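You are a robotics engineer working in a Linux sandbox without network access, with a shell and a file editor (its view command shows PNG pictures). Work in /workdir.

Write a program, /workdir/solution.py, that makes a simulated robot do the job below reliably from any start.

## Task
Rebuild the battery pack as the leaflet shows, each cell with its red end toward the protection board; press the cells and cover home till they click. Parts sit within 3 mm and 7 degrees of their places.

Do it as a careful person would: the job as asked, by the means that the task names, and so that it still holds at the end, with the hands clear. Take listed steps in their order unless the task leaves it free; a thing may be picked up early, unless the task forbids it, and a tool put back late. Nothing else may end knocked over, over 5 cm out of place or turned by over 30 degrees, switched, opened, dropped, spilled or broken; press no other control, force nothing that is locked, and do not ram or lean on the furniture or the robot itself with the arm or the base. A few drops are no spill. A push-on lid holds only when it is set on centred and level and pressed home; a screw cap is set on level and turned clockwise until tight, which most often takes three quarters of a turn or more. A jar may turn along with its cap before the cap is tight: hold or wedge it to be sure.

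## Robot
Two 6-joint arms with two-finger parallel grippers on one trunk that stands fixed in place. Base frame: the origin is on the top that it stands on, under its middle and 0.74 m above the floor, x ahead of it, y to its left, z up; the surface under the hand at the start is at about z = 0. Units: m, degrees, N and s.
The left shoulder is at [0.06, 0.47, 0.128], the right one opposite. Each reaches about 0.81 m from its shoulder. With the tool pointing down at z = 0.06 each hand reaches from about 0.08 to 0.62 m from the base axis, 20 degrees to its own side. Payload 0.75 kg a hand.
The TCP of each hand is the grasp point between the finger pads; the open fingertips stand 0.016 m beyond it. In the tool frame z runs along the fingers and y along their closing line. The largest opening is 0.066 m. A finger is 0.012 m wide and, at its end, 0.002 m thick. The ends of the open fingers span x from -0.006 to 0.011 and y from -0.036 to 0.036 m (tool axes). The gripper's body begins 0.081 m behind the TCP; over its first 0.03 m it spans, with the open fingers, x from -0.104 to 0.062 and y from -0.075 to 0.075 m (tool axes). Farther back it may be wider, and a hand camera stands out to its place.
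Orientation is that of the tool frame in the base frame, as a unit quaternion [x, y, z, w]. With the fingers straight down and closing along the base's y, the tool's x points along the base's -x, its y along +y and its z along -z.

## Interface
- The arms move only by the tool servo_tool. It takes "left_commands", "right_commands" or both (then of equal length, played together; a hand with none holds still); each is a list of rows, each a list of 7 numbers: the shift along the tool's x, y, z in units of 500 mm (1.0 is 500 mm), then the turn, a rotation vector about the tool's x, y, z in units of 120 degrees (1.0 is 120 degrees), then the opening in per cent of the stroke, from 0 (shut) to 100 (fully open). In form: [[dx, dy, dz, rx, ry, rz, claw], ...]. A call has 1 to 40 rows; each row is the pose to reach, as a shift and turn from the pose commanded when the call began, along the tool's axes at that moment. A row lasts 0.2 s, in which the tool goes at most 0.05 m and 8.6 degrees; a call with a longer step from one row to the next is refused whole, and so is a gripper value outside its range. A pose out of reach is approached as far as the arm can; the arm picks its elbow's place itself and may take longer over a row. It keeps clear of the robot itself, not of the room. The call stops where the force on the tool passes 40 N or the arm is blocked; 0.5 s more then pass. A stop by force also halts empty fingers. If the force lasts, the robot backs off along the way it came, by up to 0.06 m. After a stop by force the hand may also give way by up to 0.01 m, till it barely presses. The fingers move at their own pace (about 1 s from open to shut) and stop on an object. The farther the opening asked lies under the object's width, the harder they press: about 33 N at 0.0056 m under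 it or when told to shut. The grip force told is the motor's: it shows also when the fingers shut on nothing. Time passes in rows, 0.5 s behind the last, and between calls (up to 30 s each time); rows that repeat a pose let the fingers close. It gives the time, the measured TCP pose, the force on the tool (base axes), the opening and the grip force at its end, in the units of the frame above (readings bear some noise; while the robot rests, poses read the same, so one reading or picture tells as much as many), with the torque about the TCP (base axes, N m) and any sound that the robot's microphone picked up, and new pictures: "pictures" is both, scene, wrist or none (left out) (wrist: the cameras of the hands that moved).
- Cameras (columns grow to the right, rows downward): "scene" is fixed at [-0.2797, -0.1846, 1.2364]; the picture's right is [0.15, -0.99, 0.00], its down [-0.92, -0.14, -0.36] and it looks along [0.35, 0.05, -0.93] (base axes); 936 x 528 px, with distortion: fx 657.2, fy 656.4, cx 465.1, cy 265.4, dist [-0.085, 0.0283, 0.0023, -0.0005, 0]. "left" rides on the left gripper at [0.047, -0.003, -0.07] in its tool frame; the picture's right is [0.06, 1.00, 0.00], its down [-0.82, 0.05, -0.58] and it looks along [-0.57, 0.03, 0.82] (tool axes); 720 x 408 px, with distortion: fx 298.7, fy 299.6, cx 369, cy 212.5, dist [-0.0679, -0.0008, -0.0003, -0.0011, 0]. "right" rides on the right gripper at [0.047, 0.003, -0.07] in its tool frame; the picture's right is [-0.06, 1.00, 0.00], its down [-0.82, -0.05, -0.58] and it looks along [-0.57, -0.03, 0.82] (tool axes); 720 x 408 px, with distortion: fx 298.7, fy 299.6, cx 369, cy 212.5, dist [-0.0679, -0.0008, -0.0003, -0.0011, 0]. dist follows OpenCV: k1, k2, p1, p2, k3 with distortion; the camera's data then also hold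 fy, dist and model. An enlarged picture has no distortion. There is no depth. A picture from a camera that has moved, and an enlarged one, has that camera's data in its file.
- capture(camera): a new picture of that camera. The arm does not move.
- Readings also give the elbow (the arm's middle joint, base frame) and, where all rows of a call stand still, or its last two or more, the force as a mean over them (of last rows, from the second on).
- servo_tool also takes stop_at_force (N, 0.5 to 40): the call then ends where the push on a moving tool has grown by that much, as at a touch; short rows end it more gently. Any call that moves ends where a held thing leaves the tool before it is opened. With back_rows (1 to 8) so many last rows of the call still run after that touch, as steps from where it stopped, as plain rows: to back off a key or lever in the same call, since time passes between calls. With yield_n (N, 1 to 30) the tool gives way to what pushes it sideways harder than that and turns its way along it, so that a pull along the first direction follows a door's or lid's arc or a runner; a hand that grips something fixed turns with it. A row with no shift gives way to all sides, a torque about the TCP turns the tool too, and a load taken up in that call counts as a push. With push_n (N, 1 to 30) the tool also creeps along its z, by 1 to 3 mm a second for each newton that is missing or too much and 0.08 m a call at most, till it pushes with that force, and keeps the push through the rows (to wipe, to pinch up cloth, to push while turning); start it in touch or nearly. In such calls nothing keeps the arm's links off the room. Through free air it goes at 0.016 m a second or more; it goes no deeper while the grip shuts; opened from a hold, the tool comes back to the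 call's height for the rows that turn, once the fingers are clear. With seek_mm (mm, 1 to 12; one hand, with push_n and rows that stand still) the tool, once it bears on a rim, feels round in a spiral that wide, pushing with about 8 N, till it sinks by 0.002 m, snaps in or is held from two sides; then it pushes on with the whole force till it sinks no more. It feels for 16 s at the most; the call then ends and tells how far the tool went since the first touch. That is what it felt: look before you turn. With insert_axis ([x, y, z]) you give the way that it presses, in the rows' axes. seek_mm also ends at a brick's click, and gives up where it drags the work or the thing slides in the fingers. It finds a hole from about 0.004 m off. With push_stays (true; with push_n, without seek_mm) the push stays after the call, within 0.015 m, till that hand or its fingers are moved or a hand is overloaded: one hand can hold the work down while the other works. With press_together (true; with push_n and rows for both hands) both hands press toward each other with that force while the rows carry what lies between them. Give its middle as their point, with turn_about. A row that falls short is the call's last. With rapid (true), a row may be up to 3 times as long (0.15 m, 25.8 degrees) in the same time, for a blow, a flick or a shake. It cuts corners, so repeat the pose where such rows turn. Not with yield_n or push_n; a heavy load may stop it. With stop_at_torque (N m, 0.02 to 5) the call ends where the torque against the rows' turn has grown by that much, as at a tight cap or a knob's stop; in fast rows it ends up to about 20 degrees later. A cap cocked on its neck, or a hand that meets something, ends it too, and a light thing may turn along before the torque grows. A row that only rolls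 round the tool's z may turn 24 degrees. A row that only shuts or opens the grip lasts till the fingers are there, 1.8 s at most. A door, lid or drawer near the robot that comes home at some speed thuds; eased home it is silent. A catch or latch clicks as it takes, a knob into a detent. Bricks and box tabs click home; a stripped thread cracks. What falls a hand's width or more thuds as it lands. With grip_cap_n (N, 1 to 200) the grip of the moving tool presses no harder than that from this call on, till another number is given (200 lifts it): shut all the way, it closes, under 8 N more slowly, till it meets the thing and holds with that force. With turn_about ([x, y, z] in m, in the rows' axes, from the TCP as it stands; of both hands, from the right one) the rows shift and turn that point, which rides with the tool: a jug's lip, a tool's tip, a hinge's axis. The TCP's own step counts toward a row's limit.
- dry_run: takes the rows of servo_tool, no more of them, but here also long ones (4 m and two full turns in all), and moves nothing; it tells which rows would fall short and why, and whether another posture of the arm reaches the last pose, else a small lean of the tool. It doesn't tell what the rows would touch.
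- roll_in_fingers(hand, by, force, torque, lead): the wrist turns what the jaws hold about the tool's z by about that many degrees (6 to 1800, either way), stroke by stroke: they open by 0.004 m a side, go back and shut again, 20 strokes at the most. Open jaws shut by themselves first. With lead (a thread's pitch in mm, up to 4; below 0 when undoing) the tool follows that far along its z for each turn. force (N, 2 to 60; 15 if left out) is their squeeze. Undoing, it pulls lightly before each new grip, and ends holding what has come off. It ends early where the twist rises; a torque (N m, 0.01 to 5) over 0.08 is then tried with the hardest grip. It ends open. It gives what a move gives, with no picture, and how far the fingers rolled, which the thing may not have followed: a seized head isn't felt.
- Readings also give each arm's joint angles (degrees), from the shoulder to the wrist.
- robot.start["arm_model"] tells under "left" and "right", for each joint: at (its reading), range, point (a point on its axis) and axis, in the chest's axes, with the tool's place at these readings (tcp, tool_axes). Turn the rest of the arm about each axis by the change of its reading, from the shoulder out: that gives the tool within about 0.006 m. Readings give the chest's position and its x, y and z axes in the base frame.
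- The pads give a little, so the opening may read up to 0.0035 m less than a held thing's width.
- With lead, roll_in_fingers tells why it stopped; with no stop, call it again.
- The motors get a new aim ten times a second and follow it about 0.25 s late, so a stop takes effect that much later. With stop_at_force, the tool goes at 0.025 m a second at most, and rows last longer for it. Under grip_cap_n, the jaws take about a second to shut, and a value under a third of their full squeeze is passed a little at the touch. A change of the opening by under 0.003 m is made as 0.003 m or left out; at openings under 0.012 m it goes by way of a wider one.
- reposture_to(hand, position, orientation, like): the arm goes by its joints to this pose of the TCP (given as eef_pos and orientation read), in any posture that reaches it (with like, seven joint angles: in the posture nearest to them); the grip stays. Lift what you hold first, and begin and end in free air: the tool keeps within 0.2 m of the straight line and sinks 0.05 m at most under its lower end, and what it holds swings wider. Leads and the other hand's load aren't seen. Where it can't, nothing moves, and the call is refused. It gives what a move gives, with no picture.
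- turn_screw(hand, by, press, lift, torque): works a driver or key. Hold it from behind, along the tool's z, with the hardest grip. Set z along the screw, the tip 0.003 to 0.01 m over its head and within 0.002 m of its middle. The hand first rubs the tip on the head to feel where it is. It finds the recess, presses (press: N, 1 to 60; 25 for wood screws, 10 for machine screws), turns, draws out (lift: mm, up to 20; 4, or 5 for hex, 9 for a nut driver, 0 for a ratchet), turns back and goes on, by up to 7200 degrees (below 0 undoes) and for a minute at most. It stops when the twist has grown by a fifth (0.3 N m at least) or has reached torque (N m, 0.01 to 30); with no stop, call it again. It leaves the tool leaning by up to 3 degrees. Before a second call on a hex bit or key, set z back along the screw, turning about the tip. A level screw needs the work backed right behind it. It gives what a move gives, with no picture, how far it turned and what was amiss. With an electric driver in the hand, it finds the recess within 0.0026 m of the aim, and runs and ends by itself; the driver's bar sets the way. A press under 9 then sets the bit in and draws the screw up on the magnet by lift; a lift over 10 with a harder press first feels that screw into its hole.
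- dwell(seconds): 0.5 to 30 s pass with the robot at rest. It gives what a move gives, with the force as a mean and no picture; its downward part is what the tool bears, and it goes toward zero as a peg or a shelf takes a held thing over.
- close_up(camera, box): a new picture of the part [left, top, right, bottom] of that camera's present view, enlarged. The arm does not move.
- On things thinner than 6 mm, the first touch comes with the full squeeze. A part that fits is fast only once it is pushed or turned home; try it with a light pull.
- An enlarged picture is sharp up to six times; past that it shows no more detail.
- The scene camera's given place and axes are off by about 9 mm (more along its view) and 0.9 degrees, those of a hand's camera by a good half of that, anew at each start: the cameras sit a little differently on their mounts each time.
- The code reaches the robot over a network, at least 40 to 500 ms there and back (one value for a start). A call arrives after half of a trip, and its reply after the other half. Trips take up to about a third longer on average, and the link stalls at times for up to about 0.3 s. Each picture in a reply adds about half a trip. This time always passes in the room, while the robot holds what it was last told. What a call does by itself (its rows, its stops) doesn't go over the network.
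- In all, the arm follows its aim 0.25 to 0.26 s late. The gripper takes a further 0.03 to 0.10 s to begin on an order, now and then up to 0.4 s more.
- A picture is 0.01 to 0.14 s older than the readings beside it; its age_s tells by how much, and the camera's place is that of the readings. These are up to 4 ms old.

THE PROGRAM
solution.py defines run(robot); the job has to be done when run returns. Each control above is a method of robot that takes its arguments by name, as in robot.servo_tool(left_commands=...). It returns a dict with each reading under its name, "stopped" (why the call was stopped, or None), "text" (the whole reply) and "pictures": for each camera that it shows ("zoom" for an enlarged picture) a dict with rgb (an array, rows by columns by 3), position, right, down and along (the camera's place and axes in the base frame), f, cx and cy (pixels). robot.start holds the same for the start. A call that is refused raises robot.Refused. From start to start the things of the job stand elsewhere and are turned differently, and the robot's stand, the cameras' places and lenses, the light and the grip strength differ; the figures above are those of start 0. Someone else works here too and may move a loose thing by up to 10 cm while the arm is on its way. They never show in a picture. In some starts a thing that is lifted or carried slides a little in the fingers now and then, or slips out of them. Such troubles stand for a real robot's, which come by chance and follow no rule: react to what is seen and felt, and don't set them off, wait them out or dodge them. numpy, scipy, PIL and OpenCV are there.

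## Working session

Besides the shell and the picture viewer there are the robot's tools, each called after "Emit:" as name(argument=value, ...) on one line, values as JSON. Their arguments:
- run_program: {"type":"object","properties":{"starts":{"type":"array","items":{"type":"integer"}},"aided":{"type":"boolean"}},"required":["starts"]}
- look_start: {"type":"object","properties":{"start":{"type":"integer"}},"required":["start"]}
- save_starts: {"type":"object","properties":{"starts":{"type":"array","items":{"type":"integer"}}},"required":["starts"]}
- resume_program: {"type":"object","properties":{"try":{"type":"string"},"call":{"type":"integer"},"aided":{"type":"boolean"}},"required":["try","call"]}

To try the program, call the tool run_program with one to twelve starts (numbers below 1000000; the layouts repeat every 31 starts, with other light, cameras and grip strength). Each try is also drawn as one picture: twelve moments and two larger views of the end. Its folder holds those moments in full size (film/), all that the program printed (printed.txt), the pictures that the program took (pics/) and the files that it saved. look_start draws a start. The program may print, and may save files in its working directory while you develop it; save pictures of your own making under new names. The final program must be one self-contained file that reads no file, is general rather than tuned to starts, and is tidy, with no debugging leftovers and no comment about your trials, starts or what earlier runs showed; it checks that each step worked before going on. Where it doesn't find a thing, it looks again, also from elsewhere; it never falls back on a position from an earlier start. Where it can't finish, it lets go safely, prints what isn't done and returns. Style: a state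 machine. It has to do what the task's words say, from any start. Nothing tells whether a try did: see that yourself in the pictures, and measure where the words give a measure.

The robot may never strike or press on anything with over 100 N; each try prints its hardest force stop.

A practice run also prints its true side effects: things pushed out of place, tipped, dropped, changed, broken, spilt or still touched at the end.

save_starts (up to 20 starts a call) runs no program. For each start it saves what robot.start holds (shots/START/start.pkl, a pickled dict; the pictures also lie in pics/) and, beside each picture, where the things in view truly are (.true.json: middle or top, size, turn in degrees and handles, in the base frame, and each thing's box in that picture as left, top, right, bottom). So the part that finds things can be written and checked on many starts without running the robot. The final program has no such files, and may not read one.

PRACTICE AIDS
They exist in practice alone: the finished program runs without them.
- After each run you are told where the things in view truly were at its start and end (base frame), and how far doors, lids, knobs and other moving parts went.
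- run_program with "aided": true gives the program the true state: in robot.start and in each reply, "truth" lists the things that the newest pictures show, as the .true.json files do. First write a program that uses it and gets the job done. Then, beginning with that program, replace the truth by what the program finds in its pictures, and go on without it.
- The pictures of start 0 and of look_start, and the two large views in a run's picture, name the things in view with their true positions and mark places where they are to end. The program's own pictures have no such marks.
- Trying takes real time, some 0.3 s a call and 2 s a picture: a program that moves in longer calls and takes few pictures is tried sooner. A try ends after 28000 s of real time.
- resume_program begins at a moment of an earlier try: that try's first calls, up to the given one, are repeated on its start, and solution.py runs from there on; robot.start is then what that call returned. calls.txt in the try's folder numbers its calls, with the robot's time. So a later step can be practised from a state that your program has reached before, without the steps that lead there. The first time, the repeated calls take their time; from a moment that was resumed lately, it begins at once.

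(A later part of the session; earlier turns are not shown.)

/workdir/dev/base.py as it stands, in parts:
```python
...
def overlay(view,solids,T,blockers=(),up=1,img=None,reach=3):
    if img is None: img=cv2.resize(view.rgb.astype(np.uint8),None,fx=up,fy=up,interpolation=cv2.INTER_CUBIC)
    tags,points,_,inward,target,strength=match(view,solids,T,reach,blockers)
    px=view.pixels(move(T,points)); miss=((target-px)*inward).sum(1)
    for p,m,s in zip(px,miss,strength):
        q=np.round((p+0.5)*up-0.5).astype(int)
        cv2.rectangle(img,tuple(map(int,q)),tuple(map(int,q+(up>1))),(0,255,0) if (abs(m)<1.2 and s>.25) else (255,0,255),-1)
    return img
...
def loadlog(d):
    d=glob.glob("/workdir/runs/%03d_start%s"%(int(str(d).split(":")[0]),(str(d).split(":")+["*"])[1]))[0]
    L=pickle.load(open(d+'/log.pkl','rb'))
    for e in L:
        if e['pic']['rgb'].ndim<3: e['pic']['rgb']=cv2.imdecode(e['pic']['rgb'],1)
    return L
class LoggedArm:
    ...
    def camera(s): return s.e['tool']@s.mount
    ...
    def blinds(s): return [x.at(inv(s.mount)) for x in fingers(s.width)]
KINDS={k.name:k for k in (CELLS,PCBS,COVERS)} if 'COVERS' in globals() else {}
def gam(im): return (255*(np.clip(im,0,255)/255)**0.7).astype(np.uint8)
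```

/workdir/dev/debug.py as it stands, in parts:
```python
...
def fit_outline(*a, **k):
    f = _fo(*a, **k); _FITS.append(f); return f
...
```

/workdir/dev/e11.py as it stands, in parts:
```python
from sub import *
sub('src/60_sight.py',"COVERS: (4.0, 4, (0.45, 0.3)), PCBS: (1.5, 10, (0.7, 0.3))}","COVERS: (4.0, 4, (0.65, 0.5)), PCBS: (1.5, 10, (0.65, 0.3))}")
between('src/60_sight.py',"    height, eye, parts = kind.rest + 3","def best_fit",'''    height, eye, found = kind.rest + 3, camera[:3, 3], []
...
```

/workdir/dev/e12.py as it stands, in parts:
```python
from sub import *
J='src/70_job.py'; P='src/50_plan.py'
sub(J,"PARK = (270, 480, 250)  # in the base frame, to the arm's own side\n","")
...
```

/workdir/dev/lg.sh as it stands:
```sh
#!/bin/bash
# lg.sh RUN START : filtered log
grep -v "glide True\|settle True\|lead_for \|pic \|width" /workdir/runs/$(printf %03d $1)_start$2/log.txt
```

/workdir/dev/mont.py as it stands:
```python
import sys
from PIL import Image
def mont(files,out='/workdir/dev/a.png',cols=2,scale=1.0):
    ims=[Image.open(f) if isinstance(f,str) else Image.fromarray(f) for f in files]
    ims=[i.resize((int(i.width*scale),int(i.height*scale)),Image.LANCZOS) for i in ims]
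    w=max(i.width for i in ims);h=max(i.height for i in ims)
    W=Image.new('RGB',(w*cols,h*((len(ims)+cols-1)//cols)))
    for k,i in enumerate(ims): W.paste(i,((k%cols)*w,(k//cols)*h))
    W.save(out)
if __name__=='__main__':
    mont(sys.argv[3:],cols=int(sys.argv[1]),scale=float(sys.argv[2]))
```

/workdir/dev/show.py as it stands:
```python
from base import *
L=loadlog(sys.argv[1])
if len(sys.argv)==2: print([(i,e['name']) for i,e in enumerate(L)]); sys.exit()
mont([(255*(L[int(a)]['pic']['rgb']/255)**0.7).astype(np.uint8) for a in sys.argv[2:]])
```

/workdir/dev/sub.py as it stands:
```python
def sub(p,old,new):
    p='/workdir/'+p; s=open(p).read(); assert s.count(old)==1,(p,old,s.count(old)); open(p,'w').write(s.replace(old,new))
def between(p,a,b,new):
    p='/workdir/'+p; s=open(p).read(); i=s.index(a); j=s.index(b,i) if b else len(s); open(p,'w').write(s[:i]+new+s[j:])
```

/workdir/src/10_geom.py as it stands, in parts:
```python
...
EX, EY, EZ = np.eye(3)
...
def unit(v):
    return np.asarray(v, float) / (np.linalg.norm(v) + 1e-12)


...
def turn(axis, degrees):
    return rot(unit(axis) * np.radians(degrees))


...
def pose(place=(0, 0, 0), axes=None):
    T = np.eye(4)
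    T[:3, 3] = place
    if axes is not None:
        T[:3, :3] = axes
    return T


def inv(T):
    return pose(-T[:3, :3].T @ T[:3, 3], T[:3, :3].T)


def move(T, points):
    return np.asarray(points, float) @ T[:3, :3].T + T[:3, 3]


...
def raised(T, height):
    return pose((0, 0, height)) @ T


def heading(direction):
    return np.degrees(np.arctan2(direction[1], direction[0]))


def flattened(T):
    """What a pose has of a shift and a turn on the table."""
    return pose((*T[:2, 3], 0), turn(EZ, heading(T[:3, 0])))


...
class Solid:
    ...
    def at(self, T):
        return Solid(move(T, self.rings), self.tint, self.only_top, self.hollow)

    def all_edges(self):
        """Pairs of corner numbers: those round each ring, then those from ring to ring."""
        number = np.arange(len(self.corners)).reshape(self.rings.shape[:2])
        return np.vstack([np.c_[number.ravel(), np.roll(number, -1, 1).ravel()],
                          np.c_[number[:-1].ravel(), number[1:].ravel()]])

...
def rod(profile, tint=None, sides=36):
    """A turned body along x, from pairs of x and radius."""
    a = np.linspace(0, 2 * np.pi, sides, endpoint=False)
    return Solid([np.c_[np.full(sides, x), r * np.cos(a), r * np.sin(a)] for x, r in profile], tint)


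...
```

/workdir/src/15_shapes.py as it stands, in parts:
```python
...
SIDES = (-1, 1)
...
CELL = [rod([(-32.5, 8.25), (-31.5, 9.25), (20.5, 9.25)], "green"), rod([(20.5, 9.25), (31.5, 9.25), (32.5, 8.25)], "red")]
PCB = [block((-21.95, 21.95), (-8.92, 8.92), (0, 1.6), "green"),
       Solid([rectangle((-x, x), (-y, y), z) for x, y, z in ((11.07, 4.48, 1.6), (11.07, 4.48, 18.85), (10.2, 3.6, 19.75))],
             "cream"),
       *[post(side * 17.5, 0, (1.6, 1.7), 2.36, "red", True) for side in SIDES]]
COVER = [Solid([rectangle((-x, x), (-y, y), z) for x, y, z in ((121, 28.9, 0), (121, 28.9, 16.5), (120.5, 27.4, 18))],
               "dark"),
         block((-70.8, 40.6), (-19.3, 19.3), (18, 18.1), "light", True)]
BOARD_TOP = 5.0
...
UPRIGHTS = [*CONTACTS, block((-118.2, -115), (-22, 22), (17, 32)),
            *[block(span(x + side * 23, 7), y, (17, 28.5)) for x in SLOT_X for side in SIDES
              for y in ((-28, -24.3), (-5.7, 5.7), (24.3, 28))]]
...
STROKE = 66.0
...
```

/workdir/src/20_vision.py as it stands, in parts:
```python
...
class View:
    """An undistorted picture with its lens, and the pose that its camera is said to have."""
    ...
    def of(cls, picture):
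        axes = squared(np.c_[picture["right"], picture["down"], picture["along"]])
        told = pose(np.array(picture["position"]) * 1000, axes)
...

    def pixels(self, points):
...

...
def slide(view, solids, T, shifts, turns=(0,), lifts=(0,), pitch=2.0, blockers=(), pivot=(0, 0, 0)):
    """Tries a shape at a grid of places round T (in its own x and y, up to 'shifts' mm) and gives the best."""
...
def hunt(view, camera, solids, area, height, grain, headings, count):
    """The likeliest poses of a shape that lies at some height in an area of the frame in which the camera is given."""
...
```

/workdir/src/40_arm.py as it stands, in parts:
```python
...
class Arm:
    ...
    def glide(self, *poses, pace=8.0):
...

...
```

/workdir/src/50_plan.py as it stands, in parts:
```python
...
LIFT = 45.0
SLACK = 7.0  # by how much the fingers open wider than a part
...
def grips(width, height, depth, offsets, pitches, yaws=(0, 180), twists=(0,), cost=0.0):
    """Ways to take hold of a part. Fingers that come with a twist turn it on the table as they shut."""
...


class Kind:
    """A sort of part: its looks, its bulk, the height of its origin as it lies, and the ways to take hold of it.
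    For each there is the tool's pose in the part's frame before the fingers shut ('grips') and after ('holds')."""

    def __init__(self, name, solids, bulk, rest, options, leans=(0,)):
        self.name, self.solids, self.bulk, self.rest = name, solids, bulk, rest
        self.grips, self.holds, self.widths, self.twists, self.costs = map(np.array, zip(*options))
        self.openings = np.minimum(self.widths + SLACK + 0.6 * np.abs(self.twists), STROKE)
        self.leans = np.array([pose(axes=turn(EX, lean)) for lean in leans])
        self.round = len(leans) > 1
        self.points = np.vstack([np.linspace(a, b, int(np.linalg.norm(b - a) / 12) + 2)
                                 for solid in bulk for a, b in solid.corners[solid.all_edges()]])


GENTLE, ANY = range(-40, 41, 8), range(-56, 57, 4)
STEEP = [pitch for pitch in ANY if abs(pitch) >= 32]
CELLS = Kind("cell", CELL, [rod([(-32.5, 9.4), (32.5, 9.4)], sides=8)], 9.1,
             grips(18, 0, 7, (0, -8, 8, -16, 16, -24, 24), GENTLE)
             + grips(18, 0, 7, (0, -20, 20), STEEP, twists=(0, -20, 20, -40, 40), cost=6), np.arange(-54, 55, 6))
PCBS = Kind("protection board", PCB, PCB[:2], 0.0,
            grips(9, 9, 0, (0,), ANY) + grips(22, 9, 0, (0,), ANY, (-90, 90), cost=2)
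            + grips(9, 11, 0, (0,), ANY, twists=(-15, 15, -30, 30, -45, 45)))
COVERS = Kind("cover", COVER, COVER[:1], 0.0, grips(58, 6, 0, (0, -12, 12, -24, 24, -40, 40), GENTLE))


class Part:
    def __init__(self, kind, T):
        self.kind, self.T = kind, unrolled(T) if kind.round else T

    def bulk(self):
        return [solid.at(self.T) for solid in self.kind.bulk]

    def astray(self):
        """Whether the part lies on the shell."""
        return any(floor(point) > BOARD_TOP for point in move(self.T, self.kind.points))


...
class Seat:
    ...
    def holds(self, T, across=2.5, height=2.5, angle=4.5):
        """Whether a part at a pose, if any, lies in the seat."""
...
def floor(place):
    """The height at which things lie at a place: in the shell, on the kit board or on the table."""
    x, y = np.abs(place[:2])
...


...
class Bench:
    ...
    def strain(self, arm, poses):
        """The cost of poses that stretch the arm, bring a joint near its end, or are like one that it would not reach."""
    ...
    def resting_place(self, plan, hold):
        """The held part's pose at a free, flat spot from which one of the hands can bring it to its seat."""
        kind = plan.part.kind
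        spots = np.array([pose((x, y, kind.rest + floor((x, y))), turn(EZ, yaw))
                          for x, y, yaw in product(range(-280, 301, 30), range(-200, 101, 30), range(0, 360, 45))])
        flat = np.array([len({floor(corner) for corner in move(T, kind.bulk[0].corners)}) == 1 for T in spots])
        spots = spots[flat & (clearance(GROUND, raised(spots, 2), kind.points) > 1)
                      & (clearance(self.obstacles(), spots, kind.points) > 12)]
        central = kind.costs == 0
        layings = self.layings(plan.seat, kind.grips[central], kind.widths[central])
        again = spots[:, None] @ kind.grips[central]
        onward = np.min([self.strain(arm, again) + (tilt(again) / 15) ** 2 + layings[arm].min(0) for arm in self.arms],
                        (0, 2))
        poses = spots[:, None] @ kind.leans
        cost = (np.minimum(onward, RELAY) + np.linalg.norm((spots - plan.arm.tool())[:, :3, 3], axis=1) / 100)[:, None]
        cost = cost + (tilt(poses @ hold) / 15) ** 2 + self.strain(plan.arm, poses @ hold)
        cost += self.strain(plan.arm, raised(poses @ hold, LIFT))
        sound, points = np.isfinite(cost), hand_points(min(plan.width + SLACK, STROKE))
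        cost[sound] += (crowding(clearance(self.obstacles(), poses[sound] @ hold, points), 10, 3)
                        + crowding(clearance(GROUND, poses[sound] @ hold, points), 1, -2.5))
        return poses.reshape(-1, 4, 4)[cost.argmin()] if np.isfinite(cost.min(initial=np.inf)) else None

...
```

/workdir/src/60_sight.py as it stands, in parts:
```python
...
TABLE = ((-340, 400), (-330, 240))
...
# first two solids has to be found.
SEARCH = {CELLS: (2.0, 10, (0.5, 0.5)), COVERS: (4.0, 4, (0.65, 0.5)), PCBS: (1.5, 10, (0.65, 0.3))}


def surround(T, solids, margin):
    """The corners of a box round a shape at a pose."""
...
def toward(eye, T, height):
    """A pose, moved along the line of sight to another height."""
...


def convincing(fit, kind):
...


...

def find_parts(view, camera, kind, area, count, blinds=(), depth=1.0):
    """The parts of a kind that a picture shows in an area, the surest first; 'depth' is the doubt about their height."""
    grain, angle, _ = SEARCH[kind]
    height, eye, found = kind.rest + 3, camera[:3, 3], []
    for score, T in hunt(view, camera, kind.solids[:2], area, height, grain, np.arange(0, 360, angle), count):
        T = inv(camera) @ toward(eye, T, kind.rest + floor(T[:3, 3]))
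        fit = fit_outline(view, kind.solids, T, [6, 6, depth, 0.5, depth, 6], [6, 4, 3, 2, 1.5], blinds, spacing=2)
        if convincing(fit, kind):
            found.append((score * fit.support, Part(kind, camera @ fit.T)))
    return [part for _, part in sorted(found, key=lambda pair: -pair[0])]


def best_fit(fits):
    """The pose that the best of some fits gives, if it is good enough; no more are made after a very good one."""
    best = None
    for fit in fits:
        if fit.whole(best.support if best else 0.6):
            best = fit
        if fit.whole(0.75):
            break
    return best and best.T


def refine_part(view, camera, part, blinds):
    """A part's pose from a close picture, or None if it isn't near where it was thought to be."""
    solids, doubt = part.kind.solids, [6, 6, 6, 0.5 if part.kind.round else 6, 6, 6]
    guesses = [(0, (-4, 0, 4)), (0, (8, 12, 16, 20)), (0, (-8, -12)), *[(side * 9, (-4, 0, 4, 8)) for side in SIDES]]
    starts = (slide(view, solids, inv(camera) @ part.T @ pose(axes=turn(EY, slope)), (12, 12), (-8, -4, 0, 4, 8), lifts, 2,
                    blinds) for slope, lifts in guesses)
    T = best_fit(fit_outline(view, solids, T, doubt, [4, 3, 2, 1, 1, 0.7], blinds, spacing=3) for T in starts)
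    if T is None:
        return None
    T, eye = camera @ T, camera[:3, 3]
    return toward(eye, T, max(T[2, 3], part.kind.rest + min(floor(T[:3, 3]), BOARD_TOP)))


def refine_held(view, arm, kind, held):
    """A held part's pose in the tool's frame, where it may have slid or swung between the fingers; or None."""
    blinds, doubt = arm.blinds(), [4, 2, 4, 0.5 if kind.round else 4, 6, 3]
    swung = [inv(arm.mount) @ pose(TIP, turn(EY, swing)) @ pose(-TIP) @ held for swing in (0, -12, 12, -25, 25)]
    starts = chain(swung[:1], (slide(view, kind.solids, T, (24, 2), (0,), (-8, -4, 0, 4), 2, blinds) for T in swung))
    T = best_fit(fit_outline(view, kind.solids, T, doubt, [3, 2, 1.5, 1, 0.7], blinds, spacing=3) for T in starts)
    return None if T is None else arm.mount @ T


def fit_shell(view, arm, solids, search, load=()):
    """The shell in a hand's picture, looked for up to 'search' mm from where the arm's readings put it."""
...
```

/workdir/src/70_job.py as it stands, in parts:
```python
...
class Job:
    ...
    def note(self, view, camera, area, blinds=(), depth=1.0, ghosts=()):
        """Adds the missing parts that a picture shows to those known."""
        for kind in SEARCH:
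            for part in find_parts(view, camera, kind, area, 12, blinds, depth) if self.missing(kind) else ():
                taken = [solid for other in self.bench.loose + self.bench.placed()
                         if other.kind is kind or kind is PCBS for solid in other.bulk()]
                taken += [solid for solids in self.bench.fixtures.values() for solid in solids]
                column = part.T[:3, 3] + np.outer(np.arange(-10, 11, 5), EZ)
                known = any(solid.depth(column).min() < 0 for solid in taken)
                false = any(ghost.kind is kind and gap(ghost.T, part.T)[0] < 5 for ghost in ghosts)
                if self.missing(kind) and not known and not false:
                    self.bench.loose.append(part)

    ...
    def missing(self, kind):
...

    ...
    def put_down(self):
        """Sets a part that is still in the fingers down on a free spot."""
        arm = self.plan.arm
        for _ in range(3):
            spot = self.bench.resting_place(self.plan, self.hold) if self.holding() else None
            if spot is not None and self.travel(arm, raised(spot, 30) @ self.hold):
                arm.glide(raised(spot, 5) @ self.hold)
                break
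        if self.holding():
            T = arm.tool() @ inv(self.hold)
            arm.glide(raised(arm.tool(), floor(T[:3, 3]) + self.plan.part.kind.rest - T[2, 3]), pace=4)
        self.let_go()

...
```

```bash
cd /workdir/dev; grep -h "DROP" ../runs/027_*/log.txt | tr '\n' ';'; echo; ./lg.sh 27 310009 | sed -n '/> take_aim/,$p' | cut -c1-230 | head -50; python show.py 27:310009; python show.py 27:310011;  python show.py 27:310015
```

```text
   DROP protection board 6 12;   DROP protection board 2 7;   DROP protection board 5 9;   DROP cell 3 10;   DROP cell 6 11;   DROP cover 3 8;   DROP protection board 5 11;   DROP protection board 10 14;   DROP protection board 4 16;   DROP protection board 2 11;   DROP protection board 1 10;   DROP cell 11 17;   DROP cell 10 16;   DROP cover 1 8;   DROP cover 2 7;   DROP protection board 1 10;
> take_aim call 457
   fit_shell [-0.9 -0.1  0.1  0.  -0.1 -0.1] 0.92/994(e0.77/157)
> approach call 463
   refine_part (19.5 87.9 5.0|y-0.0 p0.3 r0.1) 1.00/779(e1.00/104)
   plan right 0.07 (19.5 87.8 11.0|t0)
> grasp call 466
      grip True 0 56.40 (18.9 87.9 10.5|t0)
> carry call 472
   DROP cover 3 8
   refine_held None 0.04/848(e0.00/107) 0.18/801(e0.23/93) 0.25/723(e0.08/100) 0.10/791(e0.26/89) 0.12/559(e0.14/69) 0.18/797(e0.31/90)
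> recover call 475
      grip True 66.00 66.00 (-2.8 0.0 62.4|t0)
> survey call 477
   find_shell (0.3 -0.5 1.4|y-0.1 p0.1 r-0.3) 0.68/890(e0.69/293) 0.18/877(e0.29/292) 0.37/903(e0.20/297)
   loose co(6.8 56.9 5.1|y0.1 p0.1 r0.2)
> search call 480
   loose co(6.8 56.9 5.1|y0.1 p0.1 r0.2)
> choose call 480
   plan cover right inf (6.8 56.9 5.1|y0.1 p0.1 r0.2) (0.3 56.8 18.7|t40) try 2 twist 0
> reconsider call 480
   refine_part (10.6 54.7 12.1|y0.2 p0.1 r-15.4) 0.77/635(e0.99/68)
> choose call 484
   plan cover right 8.17 (10.6 54.7 12.1|y0.2 p0.1 r-15.4) (10.6 56.2 17.9|t15) try 3 twist 0
> approach call 484
   refine_part None 0.39/754(e0.19/105) 0.50/813(e0.40/107) 0.27/364(e0.40/82) 0.32/827(e0.37/103) 0.56/760(e0.47/91)
   plan right 8.17 (10.6 56.2 17.9|t15)
> look_around call 488
   loose
> survey call 490
   find_shell (0.3 -0.4 1.4|y-0.1 p0.1 r-0.3) 0.68/890(e0.69/293) 0.18/879(e0.31/295) 0.38/903(e0.20/297)
   loose co(6.8 56.9 5.1|y0.1 p0.1 r0.2)
> search call 493
   loose co(6.8 56.9 5.1|y0.1 p0.1 r0.2)
> choose call 493
   plan cover right inf (6.8 56.9 5.1|y0.1 p0.1 r0.2) (0.3 56.8 18.7|t40) try 4 twist 0
> reconsider call 493
   refine_part (10.4 54.6 12.2|y0.1 p0.1 r-15.3) 0.66/758(e1.00/60) 0.64/807(e0.34/70) 0.32/442(e0.11/57) 0.66/758(e1.00/60) 0.22/462(e0.09/57)
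> choose call 497
   plan cover right 8.17 (10.4 54.6 12.2|y0.1 p0.1 r-15.3) (10.4 56.2 17.9|t15) try 5 twist 0
> approach call 497
   refine_part None 0.38/761(e0.13/106) 0.47/820(e0.39/109) 0.27/365(e0.40/83) 0.28/829(e0.38/104) 0.53/766(e0.47/92)
   plan right 8.17 (10.4 56.2 17.9|t15)
> look_around call 501
   loose
> survey call 503
   find_shell (0.2 -0.4 1.3|y-0.1 p0.1 r-0.3) 0.69/889(e0.69/292) 0.18/878(e0.29/291) 0.38/903(e0.20/297)
   loose co(6.8 56.9 5.1|y0.1 p0.1 r0.2)
> search call 506
   loose co(6.8 56.9 5.1|y0.1 p0.1 r0.2)
> choose call 506
[(0, 'begin'), (1, 'survey'), (2, 'survey'), (3, 'calibrate'), (4, 'calibrate'), (5, 'calibrate'), (6, 'calibrate'), (7, 'calibrate'), (8, 'calibrate'), (9, 'calibrate'), (10, 'calibrate'), (11, 'calibrate'), (12, 'calibrate'), (13, 'approach'), (14, 'carry'), (15, 'survey'), (16, 'search'), (17, 'search'), (18, 'search'), (19, 'search'), (20, 'search'), (21, 'approach'), (22, 'carry'), (23, 'survey'), (24, 'approach'), (25, 'carry'), (26, 'survey'), (27, 'search'), (28, 'search'), (29, 'search'), (30, 'search'), (31, 'search'), (32, 'search'), (33, 'search'), (34, 'approach'), (35, 'carry'), (36, 'check'), (37, 'approach'), (38, 'carry'), (39, 'survey'), (40, 'approach'), (41, 'approach'), (42, 'carry'), (43, 'approach'), (44, 'carry'), (45, 'approach'), (46, 'carry'), (47, 'survey'), (48, 'approach'), (49, 'carry'), (50, 'approach'), (51, 'carry'), (52, 'approach'), (53, 'carry'), (54, 'approach'), (55, 'carry'), (56, 'inspect'), (57, 'inspect'), (58, 'inspect'), (59, 'take_aim'), (60, 'approach'), (61, 'carry'), (62, 'survey'), (63, 'reconsider'), (64, 'approach'), (65, 'look_around'), (66, 'survey'), (67, 'reconsider'), (68, 'approach'), (69, 'look_around'), (70, 'survey'), (71, 'reconsider'), (72, 'approach'), (73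, 'approach'), (74, 'look_around'), (75, 'survey'), (76, 'reconsider'), (77, 'approach'), (78, 'look_around'), (79, 'survey'), (80, 'reconsider'), (81, 'approach'), (82, 'approach'), (83, 'look_around'), (84, 'survey'), (85, 'reconsider')]
[(0, 'begin'), (1, 'survey'), (2, 'survey'), (3, 'calibrate'), (4, 'calibrate'), (5, 'calibrate'), (6, 'calibrate'), (7, 'calibrate'), (8, 'calibrate'), (9, 'calibrate'), (10, 'calibrate'), (11, 'calibrate'), (12, 'calibrate'), (13, 'approach'), (14, 'carry'), (15, 'survey'), (16, 'approach'), (17, 'look_around'), (18, 'survey'), (19, 'approach'), (20, 'carry'), (21, 'survey'), (22, 'search'), (23, 'search'), (24, 'search'), (25, 'search'), (26, 'search'), (27, 'search'), (28, 'search'), (29, 'search'), (30, 'search'), (31, 'search'), (32, 'search'), (33, 'search'), (34, 'search'), (35, 'search'), (36, 'search'), (37, 'search'), (38, 'search'), (39, 'search'), (40, 'search'), (41, 'search'), (42, 'survey'), (43, 'search'), (44, 'search'), (45, 'search'), (46, 'search'), (47, 'search'), (48, 'search'), (49, 'search'), (50, 'search'), (51, 'search'), (52, 'search'), (53, 'search'), (54, 'search'), (55, 'search'), (56, 'search'), (57, 'search'), (58, 'search'), (59, 'search'), (60, 'search'), (61, 'search'), (62, 'search'), (63, 'survey'), (64, 'search'), (65, 'search'), (66, 'search'), (67, 'search'), (68, 'search'), (69, 'search'), (70, 'search'), (71, 'search'), (72, 'search'), (73, 'search'), (74, 'search'), (75, 'search'), (76, 'search'), (77, 'search'), (78, 'search'), (79, 'search'), (80, 'search'), (81, 'search'), (82, 'search'), (83, 'search')]
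[(0, 'begin'), (1, 'survey'), (2, 'survey'), (3, 'calibrate'), (4, 'calibrate'), (5, 'calibrate'), (6, 'calibrate'), (7, 'calibrate'), (8, 'calibrate'), (9, 'calibrate'), (10, 'calibrate'), (11, 'calibrate'), (12, 'calibrate'), (13, 'approach'), (14, 'carry'), (15, 'survey'), (16, 'search'), (17, 'search'), (18, 'search'), (19, 'search'), (20, 'search'), (21, 'search'), (22, 'search'), (23, 'search'), (24, 'search'), (25, 'search'), (26, 'search'), (27, 'search'), (28, 'search'), (29, 'search'), (30, 'search'), (31, 'search'), (32, 'search'), (33, 'search'), (34, 'search'), (35, 'search'), (36, 'survey'), (37, 'search'), (38, 'search'), (39, 'search'), (40, 'search'), (41, 'search'), (42, 'search'), (43, 'search'), (44, 'search'), (45, 'search'), (46, 'search'), (47, 'search'), (48, 'search'), (49, 'search'), (50, 'search'), (51, 'search'), (52, 'search'), (53, 'search'), (54, 'search'), (55, 'search'), (56, 'search'), (57, 'survey'), (58, 'search'), (59, 'search'), (60, 'search'), (61, 'search'), (62, 'search'), (63, 'search'), (64, 'search'), (65, 'search'), (66, 'search'), (67, 'search'), (68, 'search'), (69, 'search'), (70, 'search'), (71, 'search'), (72, 'search'), (73, 'search'), (74, 'search'), (75, 'search'), (76, 'search'), (77, 'search')]
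```

```bash
cd /workdir/dev; cat > t46.py <<'E'
from base import *
def near(L,p,n,half=45):
    out=[]
    for i,e in enumerate(L):
        if e['name'] not in('search','survey'): continue
        v=View.of(e['pic']); cam=e['scene'] if e['camera']=='scene' else e['tool']@e['mount']
        P=move(e['base'],p); c=move(inv(cam),P); px=v.pixels(c)
        if c[2]>0 and v.holds(px,30):
            r=half*v.f/c[2]; M=np.array([[180/r,0,180-px[0]*180/r],[0,180/r,180-px[1]*180/r]])
            out.append((i,e['camera'],cv2.warpAffine(gam(v.rgb),M,(360,360),flags=cv2.INTER_CUBIC)))
    print([(i,c) for i,c,_ in out]); return [o[2] for o in out]
if __name__=='__main__':
    a=near(loadlog('27:310011')[21:42],np.array([193,-215,12.]),4); b=near(loadlog('27:310015')[15:36],np.array([106,-214,7.]),4)
    L=loadlog('27:310009')
    mont(a[:4]+b[:4],cols=4,out='b.png'); mont([gam(L[i]['pic']['rgb']) for i in (63,64)],out='c.png'); mont(['b.png','c.png'],cols=1)
E
python t46.py
```

```text
[(0, 'scene'), (1, 'right'), (2, 'right'), (5, 'left'), (6, 'left'), (7, 'right'), (9, 'right'), (11, 'right'), (13, 'left'), (15, 'right'), (16, 'right'), (17, 'right')]
[(0, 'scene'), (1, 'left'), (2, 'left'), (3, 'left'), (4, 'left'), (9, 'right'), (10, 'right'), (12, 'right'), (13, 'right'), (14, 'right'), (18, 'right')]
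```

View /workdir/dev/a.png

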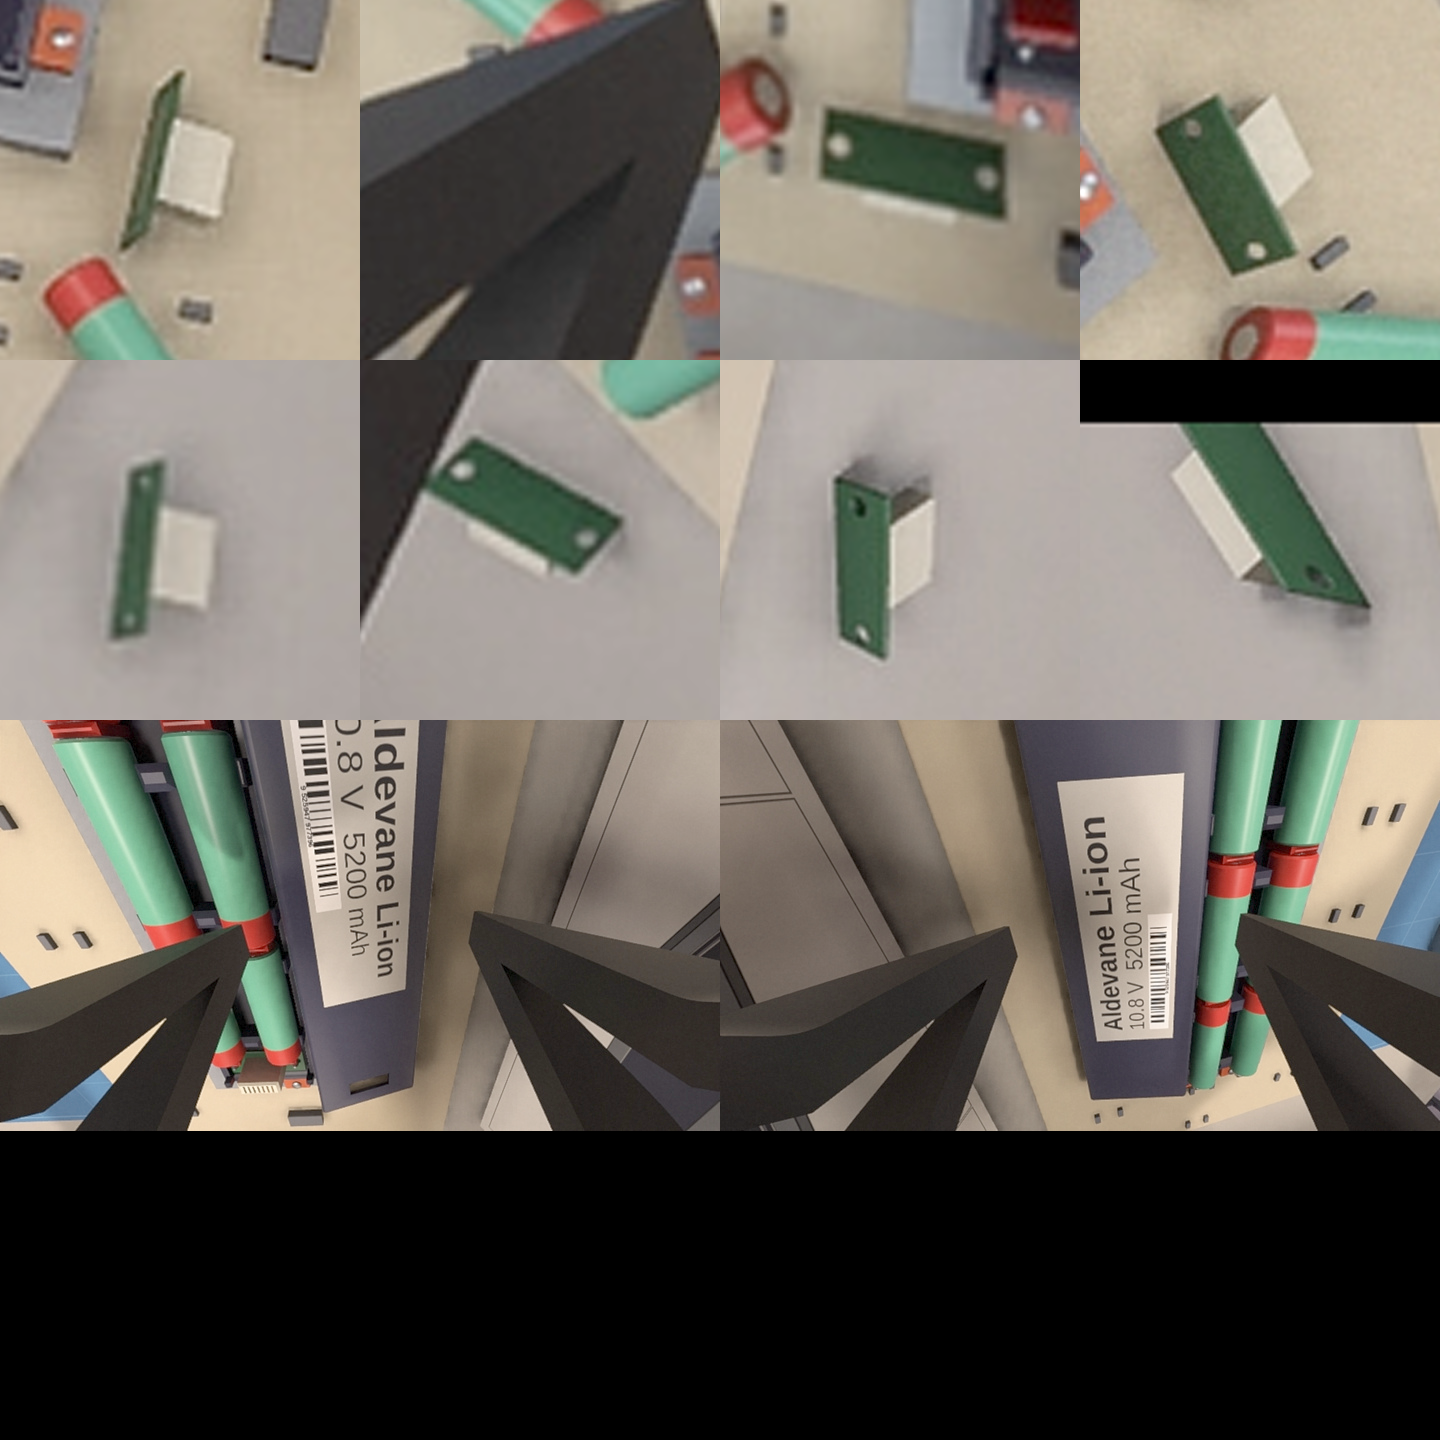

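```bash
cd /workdir/dev; cat > t47.py <<'E'
from base import *
L=loadlog('27:310009'); ims=[]
F=lambda T:'(%.1f %.1f %.1f|y%.1f p%.1f r%.1f)' % (*T[:3, 3], heading(T[:3, 0]), np.degrees(np.arcsin(T[2, 0])), np.degrees(np.arcsin(T[2, 1])))
for i in (63,64):
    e=L[i]; arm=LoggedArm(e); v=View.of(e['pic']); cam=arm.camera()
    P=L[64]['part'][1]
    others=[s.at(inv(cam)@T) for n,T in e['placed'] for s in KINDS[n].bulk]+[s.at(inv(cam)) for s in UPRIGHTS]
    ims.append(overlay(v,COVER,inv(cam)@P,arm.blinds()+others,img=gam(v.rgb)))
    f=fit_outline(v,COVER,inv(cam)@P,[6]*6,[4,3,2,1,1,.7],arm.blinds()+others,spacing=3)
    print(F(cam@f.T),f.support,f.found[f.ends].mean(),[f.found[f.owner==k].mean() for k in (0,1)])
    ims.append(overlay(v,COVER,f.T,arm.blinds()+others,img=gam(v.rgb)))
mont(ims)
E
python t47.py
```

```text
(10.4 54.6 12.3|y0.2 p0.0 r-15.7) 0.7657232704402516 0.9848484848484849 [np.float64(0.6293532338308457), np.float64(1.0)]
(9.0 53.6 13.5|y0.3 p1.3 r-17.7) 0.45285524568393093 0.84 [np.float64(0.2637795275590551), np.float64(0.8448979591836735)]
```

View /workdir/dev/a.png

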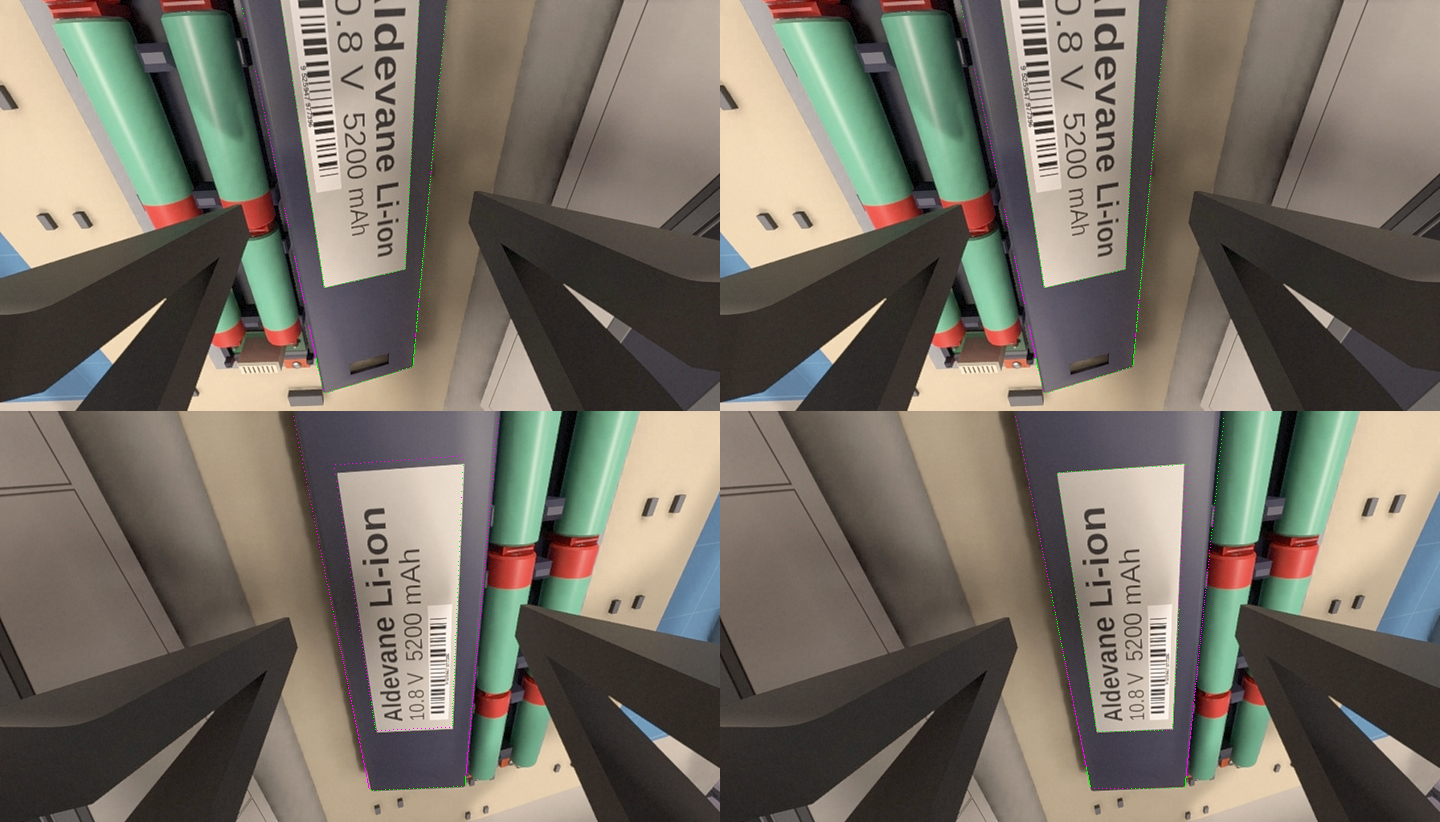

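```bash
cd /workdir/dev; cp -r ../src ../src_bak27; cat > e1.py <<'E'
from sub import *
p='src/50_plan.py'
between(p,'class Kind:','class Part:','''class Kind:
    """A sort of part: its looks, its bulk, the height of its origin as it lies, and the ways to take hold of it.
    For each there is the tool's pose in the part's frame before the fingers shut ('grips') and after ('holds').
    It may be set down at any of its 'rolls'; for a round part they are all the same."""

    def __init__(self, name, solids, bulk, rest, options, rolls=(0,), is_round=False):
        self.name, self.solids, self.bulk, self.rest, self.round = name, solids, bulk, rest, is_round
        self.grips, self.holds, self.widths, self.twists, self.costs = map(np.array, zip(*options))
        self.openings = np.minimum(self.widths + SLACK + 0.6 * np.abs(self.twists), STROKE)
        self.rolls = np.array([pose(axes=turn(EX, roll)) for roll in rolls])
        self.leans = self.rolls if is_round else np.eye(4)[None]
        self.points = np.vstack([np.linspace(a, b, int(np.linalg.norm(b - a) / 12) + 2)
                                 for solid in bulk for a, b in solid.corners[solid.all_edges()]])

    def lowest(self, T):
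        return min(move(T, solid.corners)[:, 2].min() for solid in self.solids)


GENTLE, ANY = range(-40, 41, 8), range(-56, 57, 4)
STEEP = [pitch for pitch in ANY if abs(pitch) >= 32]
CELLS = Kind("cell", CELL, [rod([(-32.5, 9.4), (32.5, 9.4)], sides=8)], 9.1,
             grips(18, 0, 7, (0, -8, 8, -16, 16, -24, 24), GENTLE)
             + grips(18, 0, 7, (0, -20, 20), STEEP, twists=(0, -20, 20, -40, 40), cost=6), range(-54, 55, 6), True)
PCBS = Kind("protection board", PCB, PCB[:2], 0.0,
            grips(9, 9, 0, (0,), ANY) + grips(22, 9, 0, (0,), ANY, (-90, 90), cost=2)
            + grips(9, 11, 0, (0,), ANY, twists=(-15, 15, -30, 30, -45, 45))
            + grips(22, 13, 3, (0,), np.outer(SIDES, range(60, 81, 4)).ravel(), (-90, 90), cost=2), (0, -18, 18, -34, 34))
COVERS = Kind("cover", COVER, COVER[:1], 0.0, grips(58, 6, 0, (0, -12, 12, -24, 24, -40, 40), GENTLE))


''')
sub(p,"""        poses = spots[:, None] @ kind.leans
        cost = (np""","""        poses = spots[:, None] @ kind.rolls
        cost = (np""")
sub(p,"""        cost += self.strain(plan.arm, raised(poses @ hold, LIFT))
""","""        cost += self.strain(plan.arm, raised(poses @ hold, LIFT)) + (0 if kind.round else 60 * kind.rolls[:, 1, 2] ** 2)
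""")
p='src/60_sight.py'
sub(p,'''PCBS: (1.5, 10, (0.65, 0.3))}
''','''PCBS: (1.5, 10, (0.65, 0.3))}
AS_LAID = [(kind, pose((0, 0, kind.rest))) for kind in SEARCH]
AS_FALLEN = AS_LAID + [(PCBS, pose((0, 0, 9), turn(EX, -104.4)))]  # the board may also have tipped onto its side
''')
between(p,'def find_parts','def best_fit','''def find_parts(view, camera, kind, stance, area, blinds=(), depth=1.0):
    """The parts of a kind that a picture shows in an area, the surest first. 'stance' is their pose over the ground,
    and 'depth' the doubt about their height."""
    grain, angle, _ = SEARCH[kind]
    height, attitude, eye, found = stance[2, 3], pose(axes=stance[:3, :3]), camera[:3, 3], []
    solids = [solid.at(attitude) for solid in kind.solids]
    for score, T in hunt(view, camera, solids[:2], area, height + 3, grain, np.arange(0, 360, angle), 12):
        T = inv(camera) @ toward(eye, T, height + floor(T[:3, 3]))
        fit = fit_outline(view, solids, T, [6, 6, depth, 0.5, depth, 6], [6, 4, 3, 2, 1.5], blinds, spacing=2)
        if convincing(fit, kind):
            found.append((score * fit.support, Part(kind, camera @ fit.T @ attitude)))
    return [part for _, part in sorted(found, key=lambda pair: -pair[0])]


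''')
between(p,'def refine_part','def refine_held','''def refine_part(view, camera, part, blinds):
    """A part's pose from a close picture, or None if it isn't near where it was thought to be.
    It may lie higher or lower, and lean on something; against dark things only the cover's label shows."""
    kind, level = part.kind, raised(flattened(part.T), part.T[2, 3])
    doubt = [6, 6, 6, 0.5 if kind.round else 6, 6, 6]
    slopes = [turn(EY, side * 9) for side in SIDES] + [turn(EX, side * 18) for side in SIDES if not kind.round]
    guesses = [(None, lifts) for lifts in ((-4, 0, 4), (8, 12, 16, 20), (-8, -12))] + [(axes, (-4, 0, 4, 8)) for axes in slopes]

    def attempt(axes, lifts, solids):
        attitude = pose(axes=axes) @ inv(level) @ part.T
        T = slide(view, [solid.at(attitude) for solid in solids], inv(camera) @ level, (12, 12), (-8, -4, 0, 4, 8), lifts,
                  2, blinds)
        return fit_outline(view, solids, T @ attitude, doubt, [4, 3, 2, 1, 1, 0.7], blinds, spacing=3)

    looks = (COVER, COVER[1:]) if kind is COVERS else (kind.solids,)
    T = best_fit(attempt(*guess, solids) for guess in guesses for solids in looks)
    if T is None:
        return None
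    T = camera @ T
    return toward(camera[:3, 3], T, T[2, 3] + max(min(floor(T[:3, 3]), BOARD_TOP) - kind.lowest(T), 0))


''')
p='src/70_job.py'
sub(p,'''        for kind in SEARCH:
            for part in find_parts(view, camera, kind, area, 12, blinds, depth) if self.missing(kind) else ():''','''        for kind, stance in AS_LAID if self.plan is None else AS_FALLEN:
            for part in find_parts(view, camera, kind, stance, area, blinds, depth) if self.missing(kind) else ():''')
sub(p,"arm.glide(raised(spot, 5) @ self.hold)","arm.glide(raised(spot, 9) @ self.hold)")
sub(p,"floor(T[:3, 3]) + self.plan.part.kind.rest - T[2, 3]), pace=4)","floor(T[:3, 3]) - self.plan.part.kind.lowest(T)), pace=4)")
E
python e1.py; cat > t48.py <<'E'
from base import *
F=lambda T:'(%.1f %.1f %.1f|y%.1f p%.1f r%.1f)' % (*T[:3, 3], heading(T[:3, 0]), np.degrees(np.arcsin(T[2, 0])), np.degrees(np.arctan2(T[2, 1],T[2,2])))
if __name__=='__main__':
  L=loadlog('27:310009')
  for i in range(63,86):
    e=L[i]
    if e['name'] not in('approach','reconsider'): continue
    arm=LoggedArm(e); v=View.of(e['pic']); cam=arm.camera()
    others=[s.at(inv(cam)@T) for n,T in e['placed'] for s in KINDS[n].bulk]+[s.at(inv(cam)) for s in UPRIGHTS]
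    for P in (e['part'][1],L[63]['part'][1]):
        t=time.time(); T=refine_part(v,cam,Part(COVERS,P),arm.blinds()+others); print(i,e['name'],F(P),T is not None and F(T),'%.1f'%(time.time()-t))
  for d,a,b,p in (('27:310011',21,42,(193,-215,12)),('27:310015',15,36,(106,-214,7))):
    L=loadlog(d); print(d,move(L[a]['base'],p))
    for i in range(a,b):
        e=L[i]; v=View.of(e['pic']); t=time.time()
        if e['camera']=='scene': r=find_parts(v,e['scene'],*AS_FALLEN[-1],TABLE)
        else:
            arm=LoggedArm(e); cam=arm.camera(); ray=cam[:3,:3]@unit((0,-.3,1)); x,y,_=cam[:3,3]+260*ray
            r=find_parts(v,cam,*AS_FALLEN[-1],((x-180,x+180),(y-180,y+180)),arm.blinds(),4.)
        print(i,e['camera'],[F(p.T) for p in r],'%.1f'%(time.time()-t))
E
python t48.py
```

```text
63 reconsider (6.8 56.9 5.1|y0.1 p0.1 r0.2) (10.3 54.7 12.8|y0.2 p0.1 r-15.4) 0.1
63 reconsider (6.8 56.9 5.1|y0.1 p0.1 r0.2) (10.3 54.7 12.8|y0.2 p0.1 r-15.4) 0.1
64 approach (10.6 54.7 12.1|y0.2 p0.1 r-15.4) (9.1 54.4 13.2|y0.3 p0.2 r-15.5) 0.2
64 approach (6.8 56.9 5.1|y0.1 p0.1 r0.2) (8.9 54.6 12.6|y0.2 p0.2 r-14.4) 0.2
67 reconsider (6.8 56.9 5.1|y0.1 p0.1 r0.2) (10.4 54.9 12.5|y0.2 p0.1 r-14.5) 0.4
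67 reconsider (6.8 56.9 5.1|y0.1 p0.1 r0.2) (10.4 54.9 12.5|y0.2 p0.1 r-14.5) 0.4
68 approach (10.4 54.6 12.2|y0.1 p0.1 r-15.3) (9.1 54.4 13.1|y0.2 p0.2 r-15.5) 0.2
68 approach (6.8 56.9 5.1|y0.1 p0.1 r0.2) (9.0 54.6 12.6|y0.2 p0.2 r-14.3) 0.2
71 reconsider (6.8 56.9 5.1|y0.1 p0.1 r0.2) (10.4 54.9 12.5|y0.2 p0.2 r-14.4) 0.4
71 reconsider (6.8 56.9 5.1|y0.1 p0.1 r0.2) (10.4 54.9 12.6|y0.2 p0.2 r-14.4) 0.4
72 approach (10.5 54.6 12.0|y0.1 p0.1 r-15.3) (9.1 54.4 13.0|y0.2 p0.2 r-15.3) 0.2
72 approach (6.8 56.9 5.1|y0.1 p0.1 r0.2) (9.0 54.6 12.4|y0.2 p0.2 r-14.2) 0.2
73 approach (9.2 61.0 30.5|y0.2 p0.8 r2.3) (9.0 54.8 12.3|y0.2 p-0.0 r-14.5) 0.5
73 approach (6.8 56.9 5.1|y0.1 p0.1 r0.2) (9.2 54.9 12.8|y0.2 p-0.3 r-14.2) 0.1
76 reconsider (6.8 56.9 5.1|y0.1 p0.1 r0.2) (10.2 54.7 12.4|y0.2 p0.1 r-14.4) 0.4
76 reconsider (6.8 56.9 5.1|y0.1 p0.1 r0.2) (10.2 54.7 12.4|y0.2 p0.1 r-14.4) 0.4
77 approach (10.2 54.5 12.1|y0.2 p0.1 r-15.3) (9.4 54.6 13.2|y0.2 p0.2 r-15.5) 0.2
77 approach (6.8 56.9 5.1|y0.1 p0.1 r0.2) (9.2 54.7 12.4|y0.2 p0.2 r-14.1) 0.2
80 reconsider (6.8 56.9 5.1|y0.1 p0.1 r0.2) (10.2 54.9 12.5|y0.2 p0.1 r-14.4) 0.4
80 reconsider (6.8 56.9 5.1|y0.1 p0.1 r0.2) (10.2 54.9 12.5|y0.2 p0.1 r-14.4) 0.4
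81 approach (10.4 54.7 11.8|y0.2 p0.1 r-15.3) (8.8 54.3 13.0|y0.2 p0.1 r-15.5) 0.2
81 approach (6.8 56.9 5.1|y0.1 p0.1 r0.2) (8.6 54.5 12.3|y0.1 p0.1 r-14.2) 0.2
82 approach (8.7 60.9 30.5|y0.2 p0.7 r2.3) (8.9 54.7 12.3|y0.3 p-0.0 r-14.5) 0.6
82 approach (6.8 56.9 5.1|y0.1 p0.1 r0.2) (9.2 54.8 12.9|y0.3 p-0.4 r-14.2) 0.1
85 reconsider (6.8 56.9 5.1|y0.1 p0.1 r0.2) (9.8 54.7 12.8|y0.2 p-0.0 r-15.7) 0.1
85 reconsider (6.8 56.9 5.1|y0.1 p0.1 r0.2) (9.9 54.7 12.8|y0.2 p0.0 r-15.5) 0.1
27:310011 [164.09 -42.22  12.23]
21 scene ['(155.3 -39.2 14.0|y-91.2 p0.0 r-104.4)'] 0.3
22 right [] 0.2
23 right [] 0.2
24 right [] 0.2
25 left [] 0.2
26 left [] 0.2
27 left [] 0.2
28 right ['(154.4 -38.6 13.2|y-91.2 p0.2 r-104.4)'] 0.2
29 left [] 0.2
30 right [] 0.2
31 left [] 0.2
32 right ['(155.5 -39.4 13.0|y-90.7 p-0.4 r-104.3)'] 0.2
33 left [] 0.2
34 left [] 0.2
35 left [] 0.2
36 right [] 0.2
37 right [] 0.2
38 right [] 0.2
39 left [] 0.2
40 right [] 0.2
41 right [] 0.2
27:310015 [264.8  -72.29   6.96]
15 scene ['(255.8 -80.6 9.0|y-68.2 p-0.0 r-104.4)'] 0.3
16 left [] 0.2
17 left ['(256.7 -80.2 6.7|y-68.5 p-0.3 r-104.3)'] 0.2
18 left [] 0.2
19 left ['(254.5 -78.2 8.0|y-67.9 p0.0 r-104.4)'] 0.2
20 left [] 0.2
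21 left [] 0.2
22 right [] 0.2
23 left [] 0.2
24 right [] 0.2
25 right [] 0.2
26 left [] 0.3
27 right ['(254.9 -79.9 8.3|y-67.5 p-0.2 r-104.4)'] 0.2
28 right [] 0.2
29 right ['(255.7 -79.2 6.1|y-67.7 p0.1 r-104.4)'] 0.2
30 left [] 0.2
31 left [] 0.2
32 left [] 0.2
33 right [] 0.2
34 left [] 0.2
35 left [] 0.2
```

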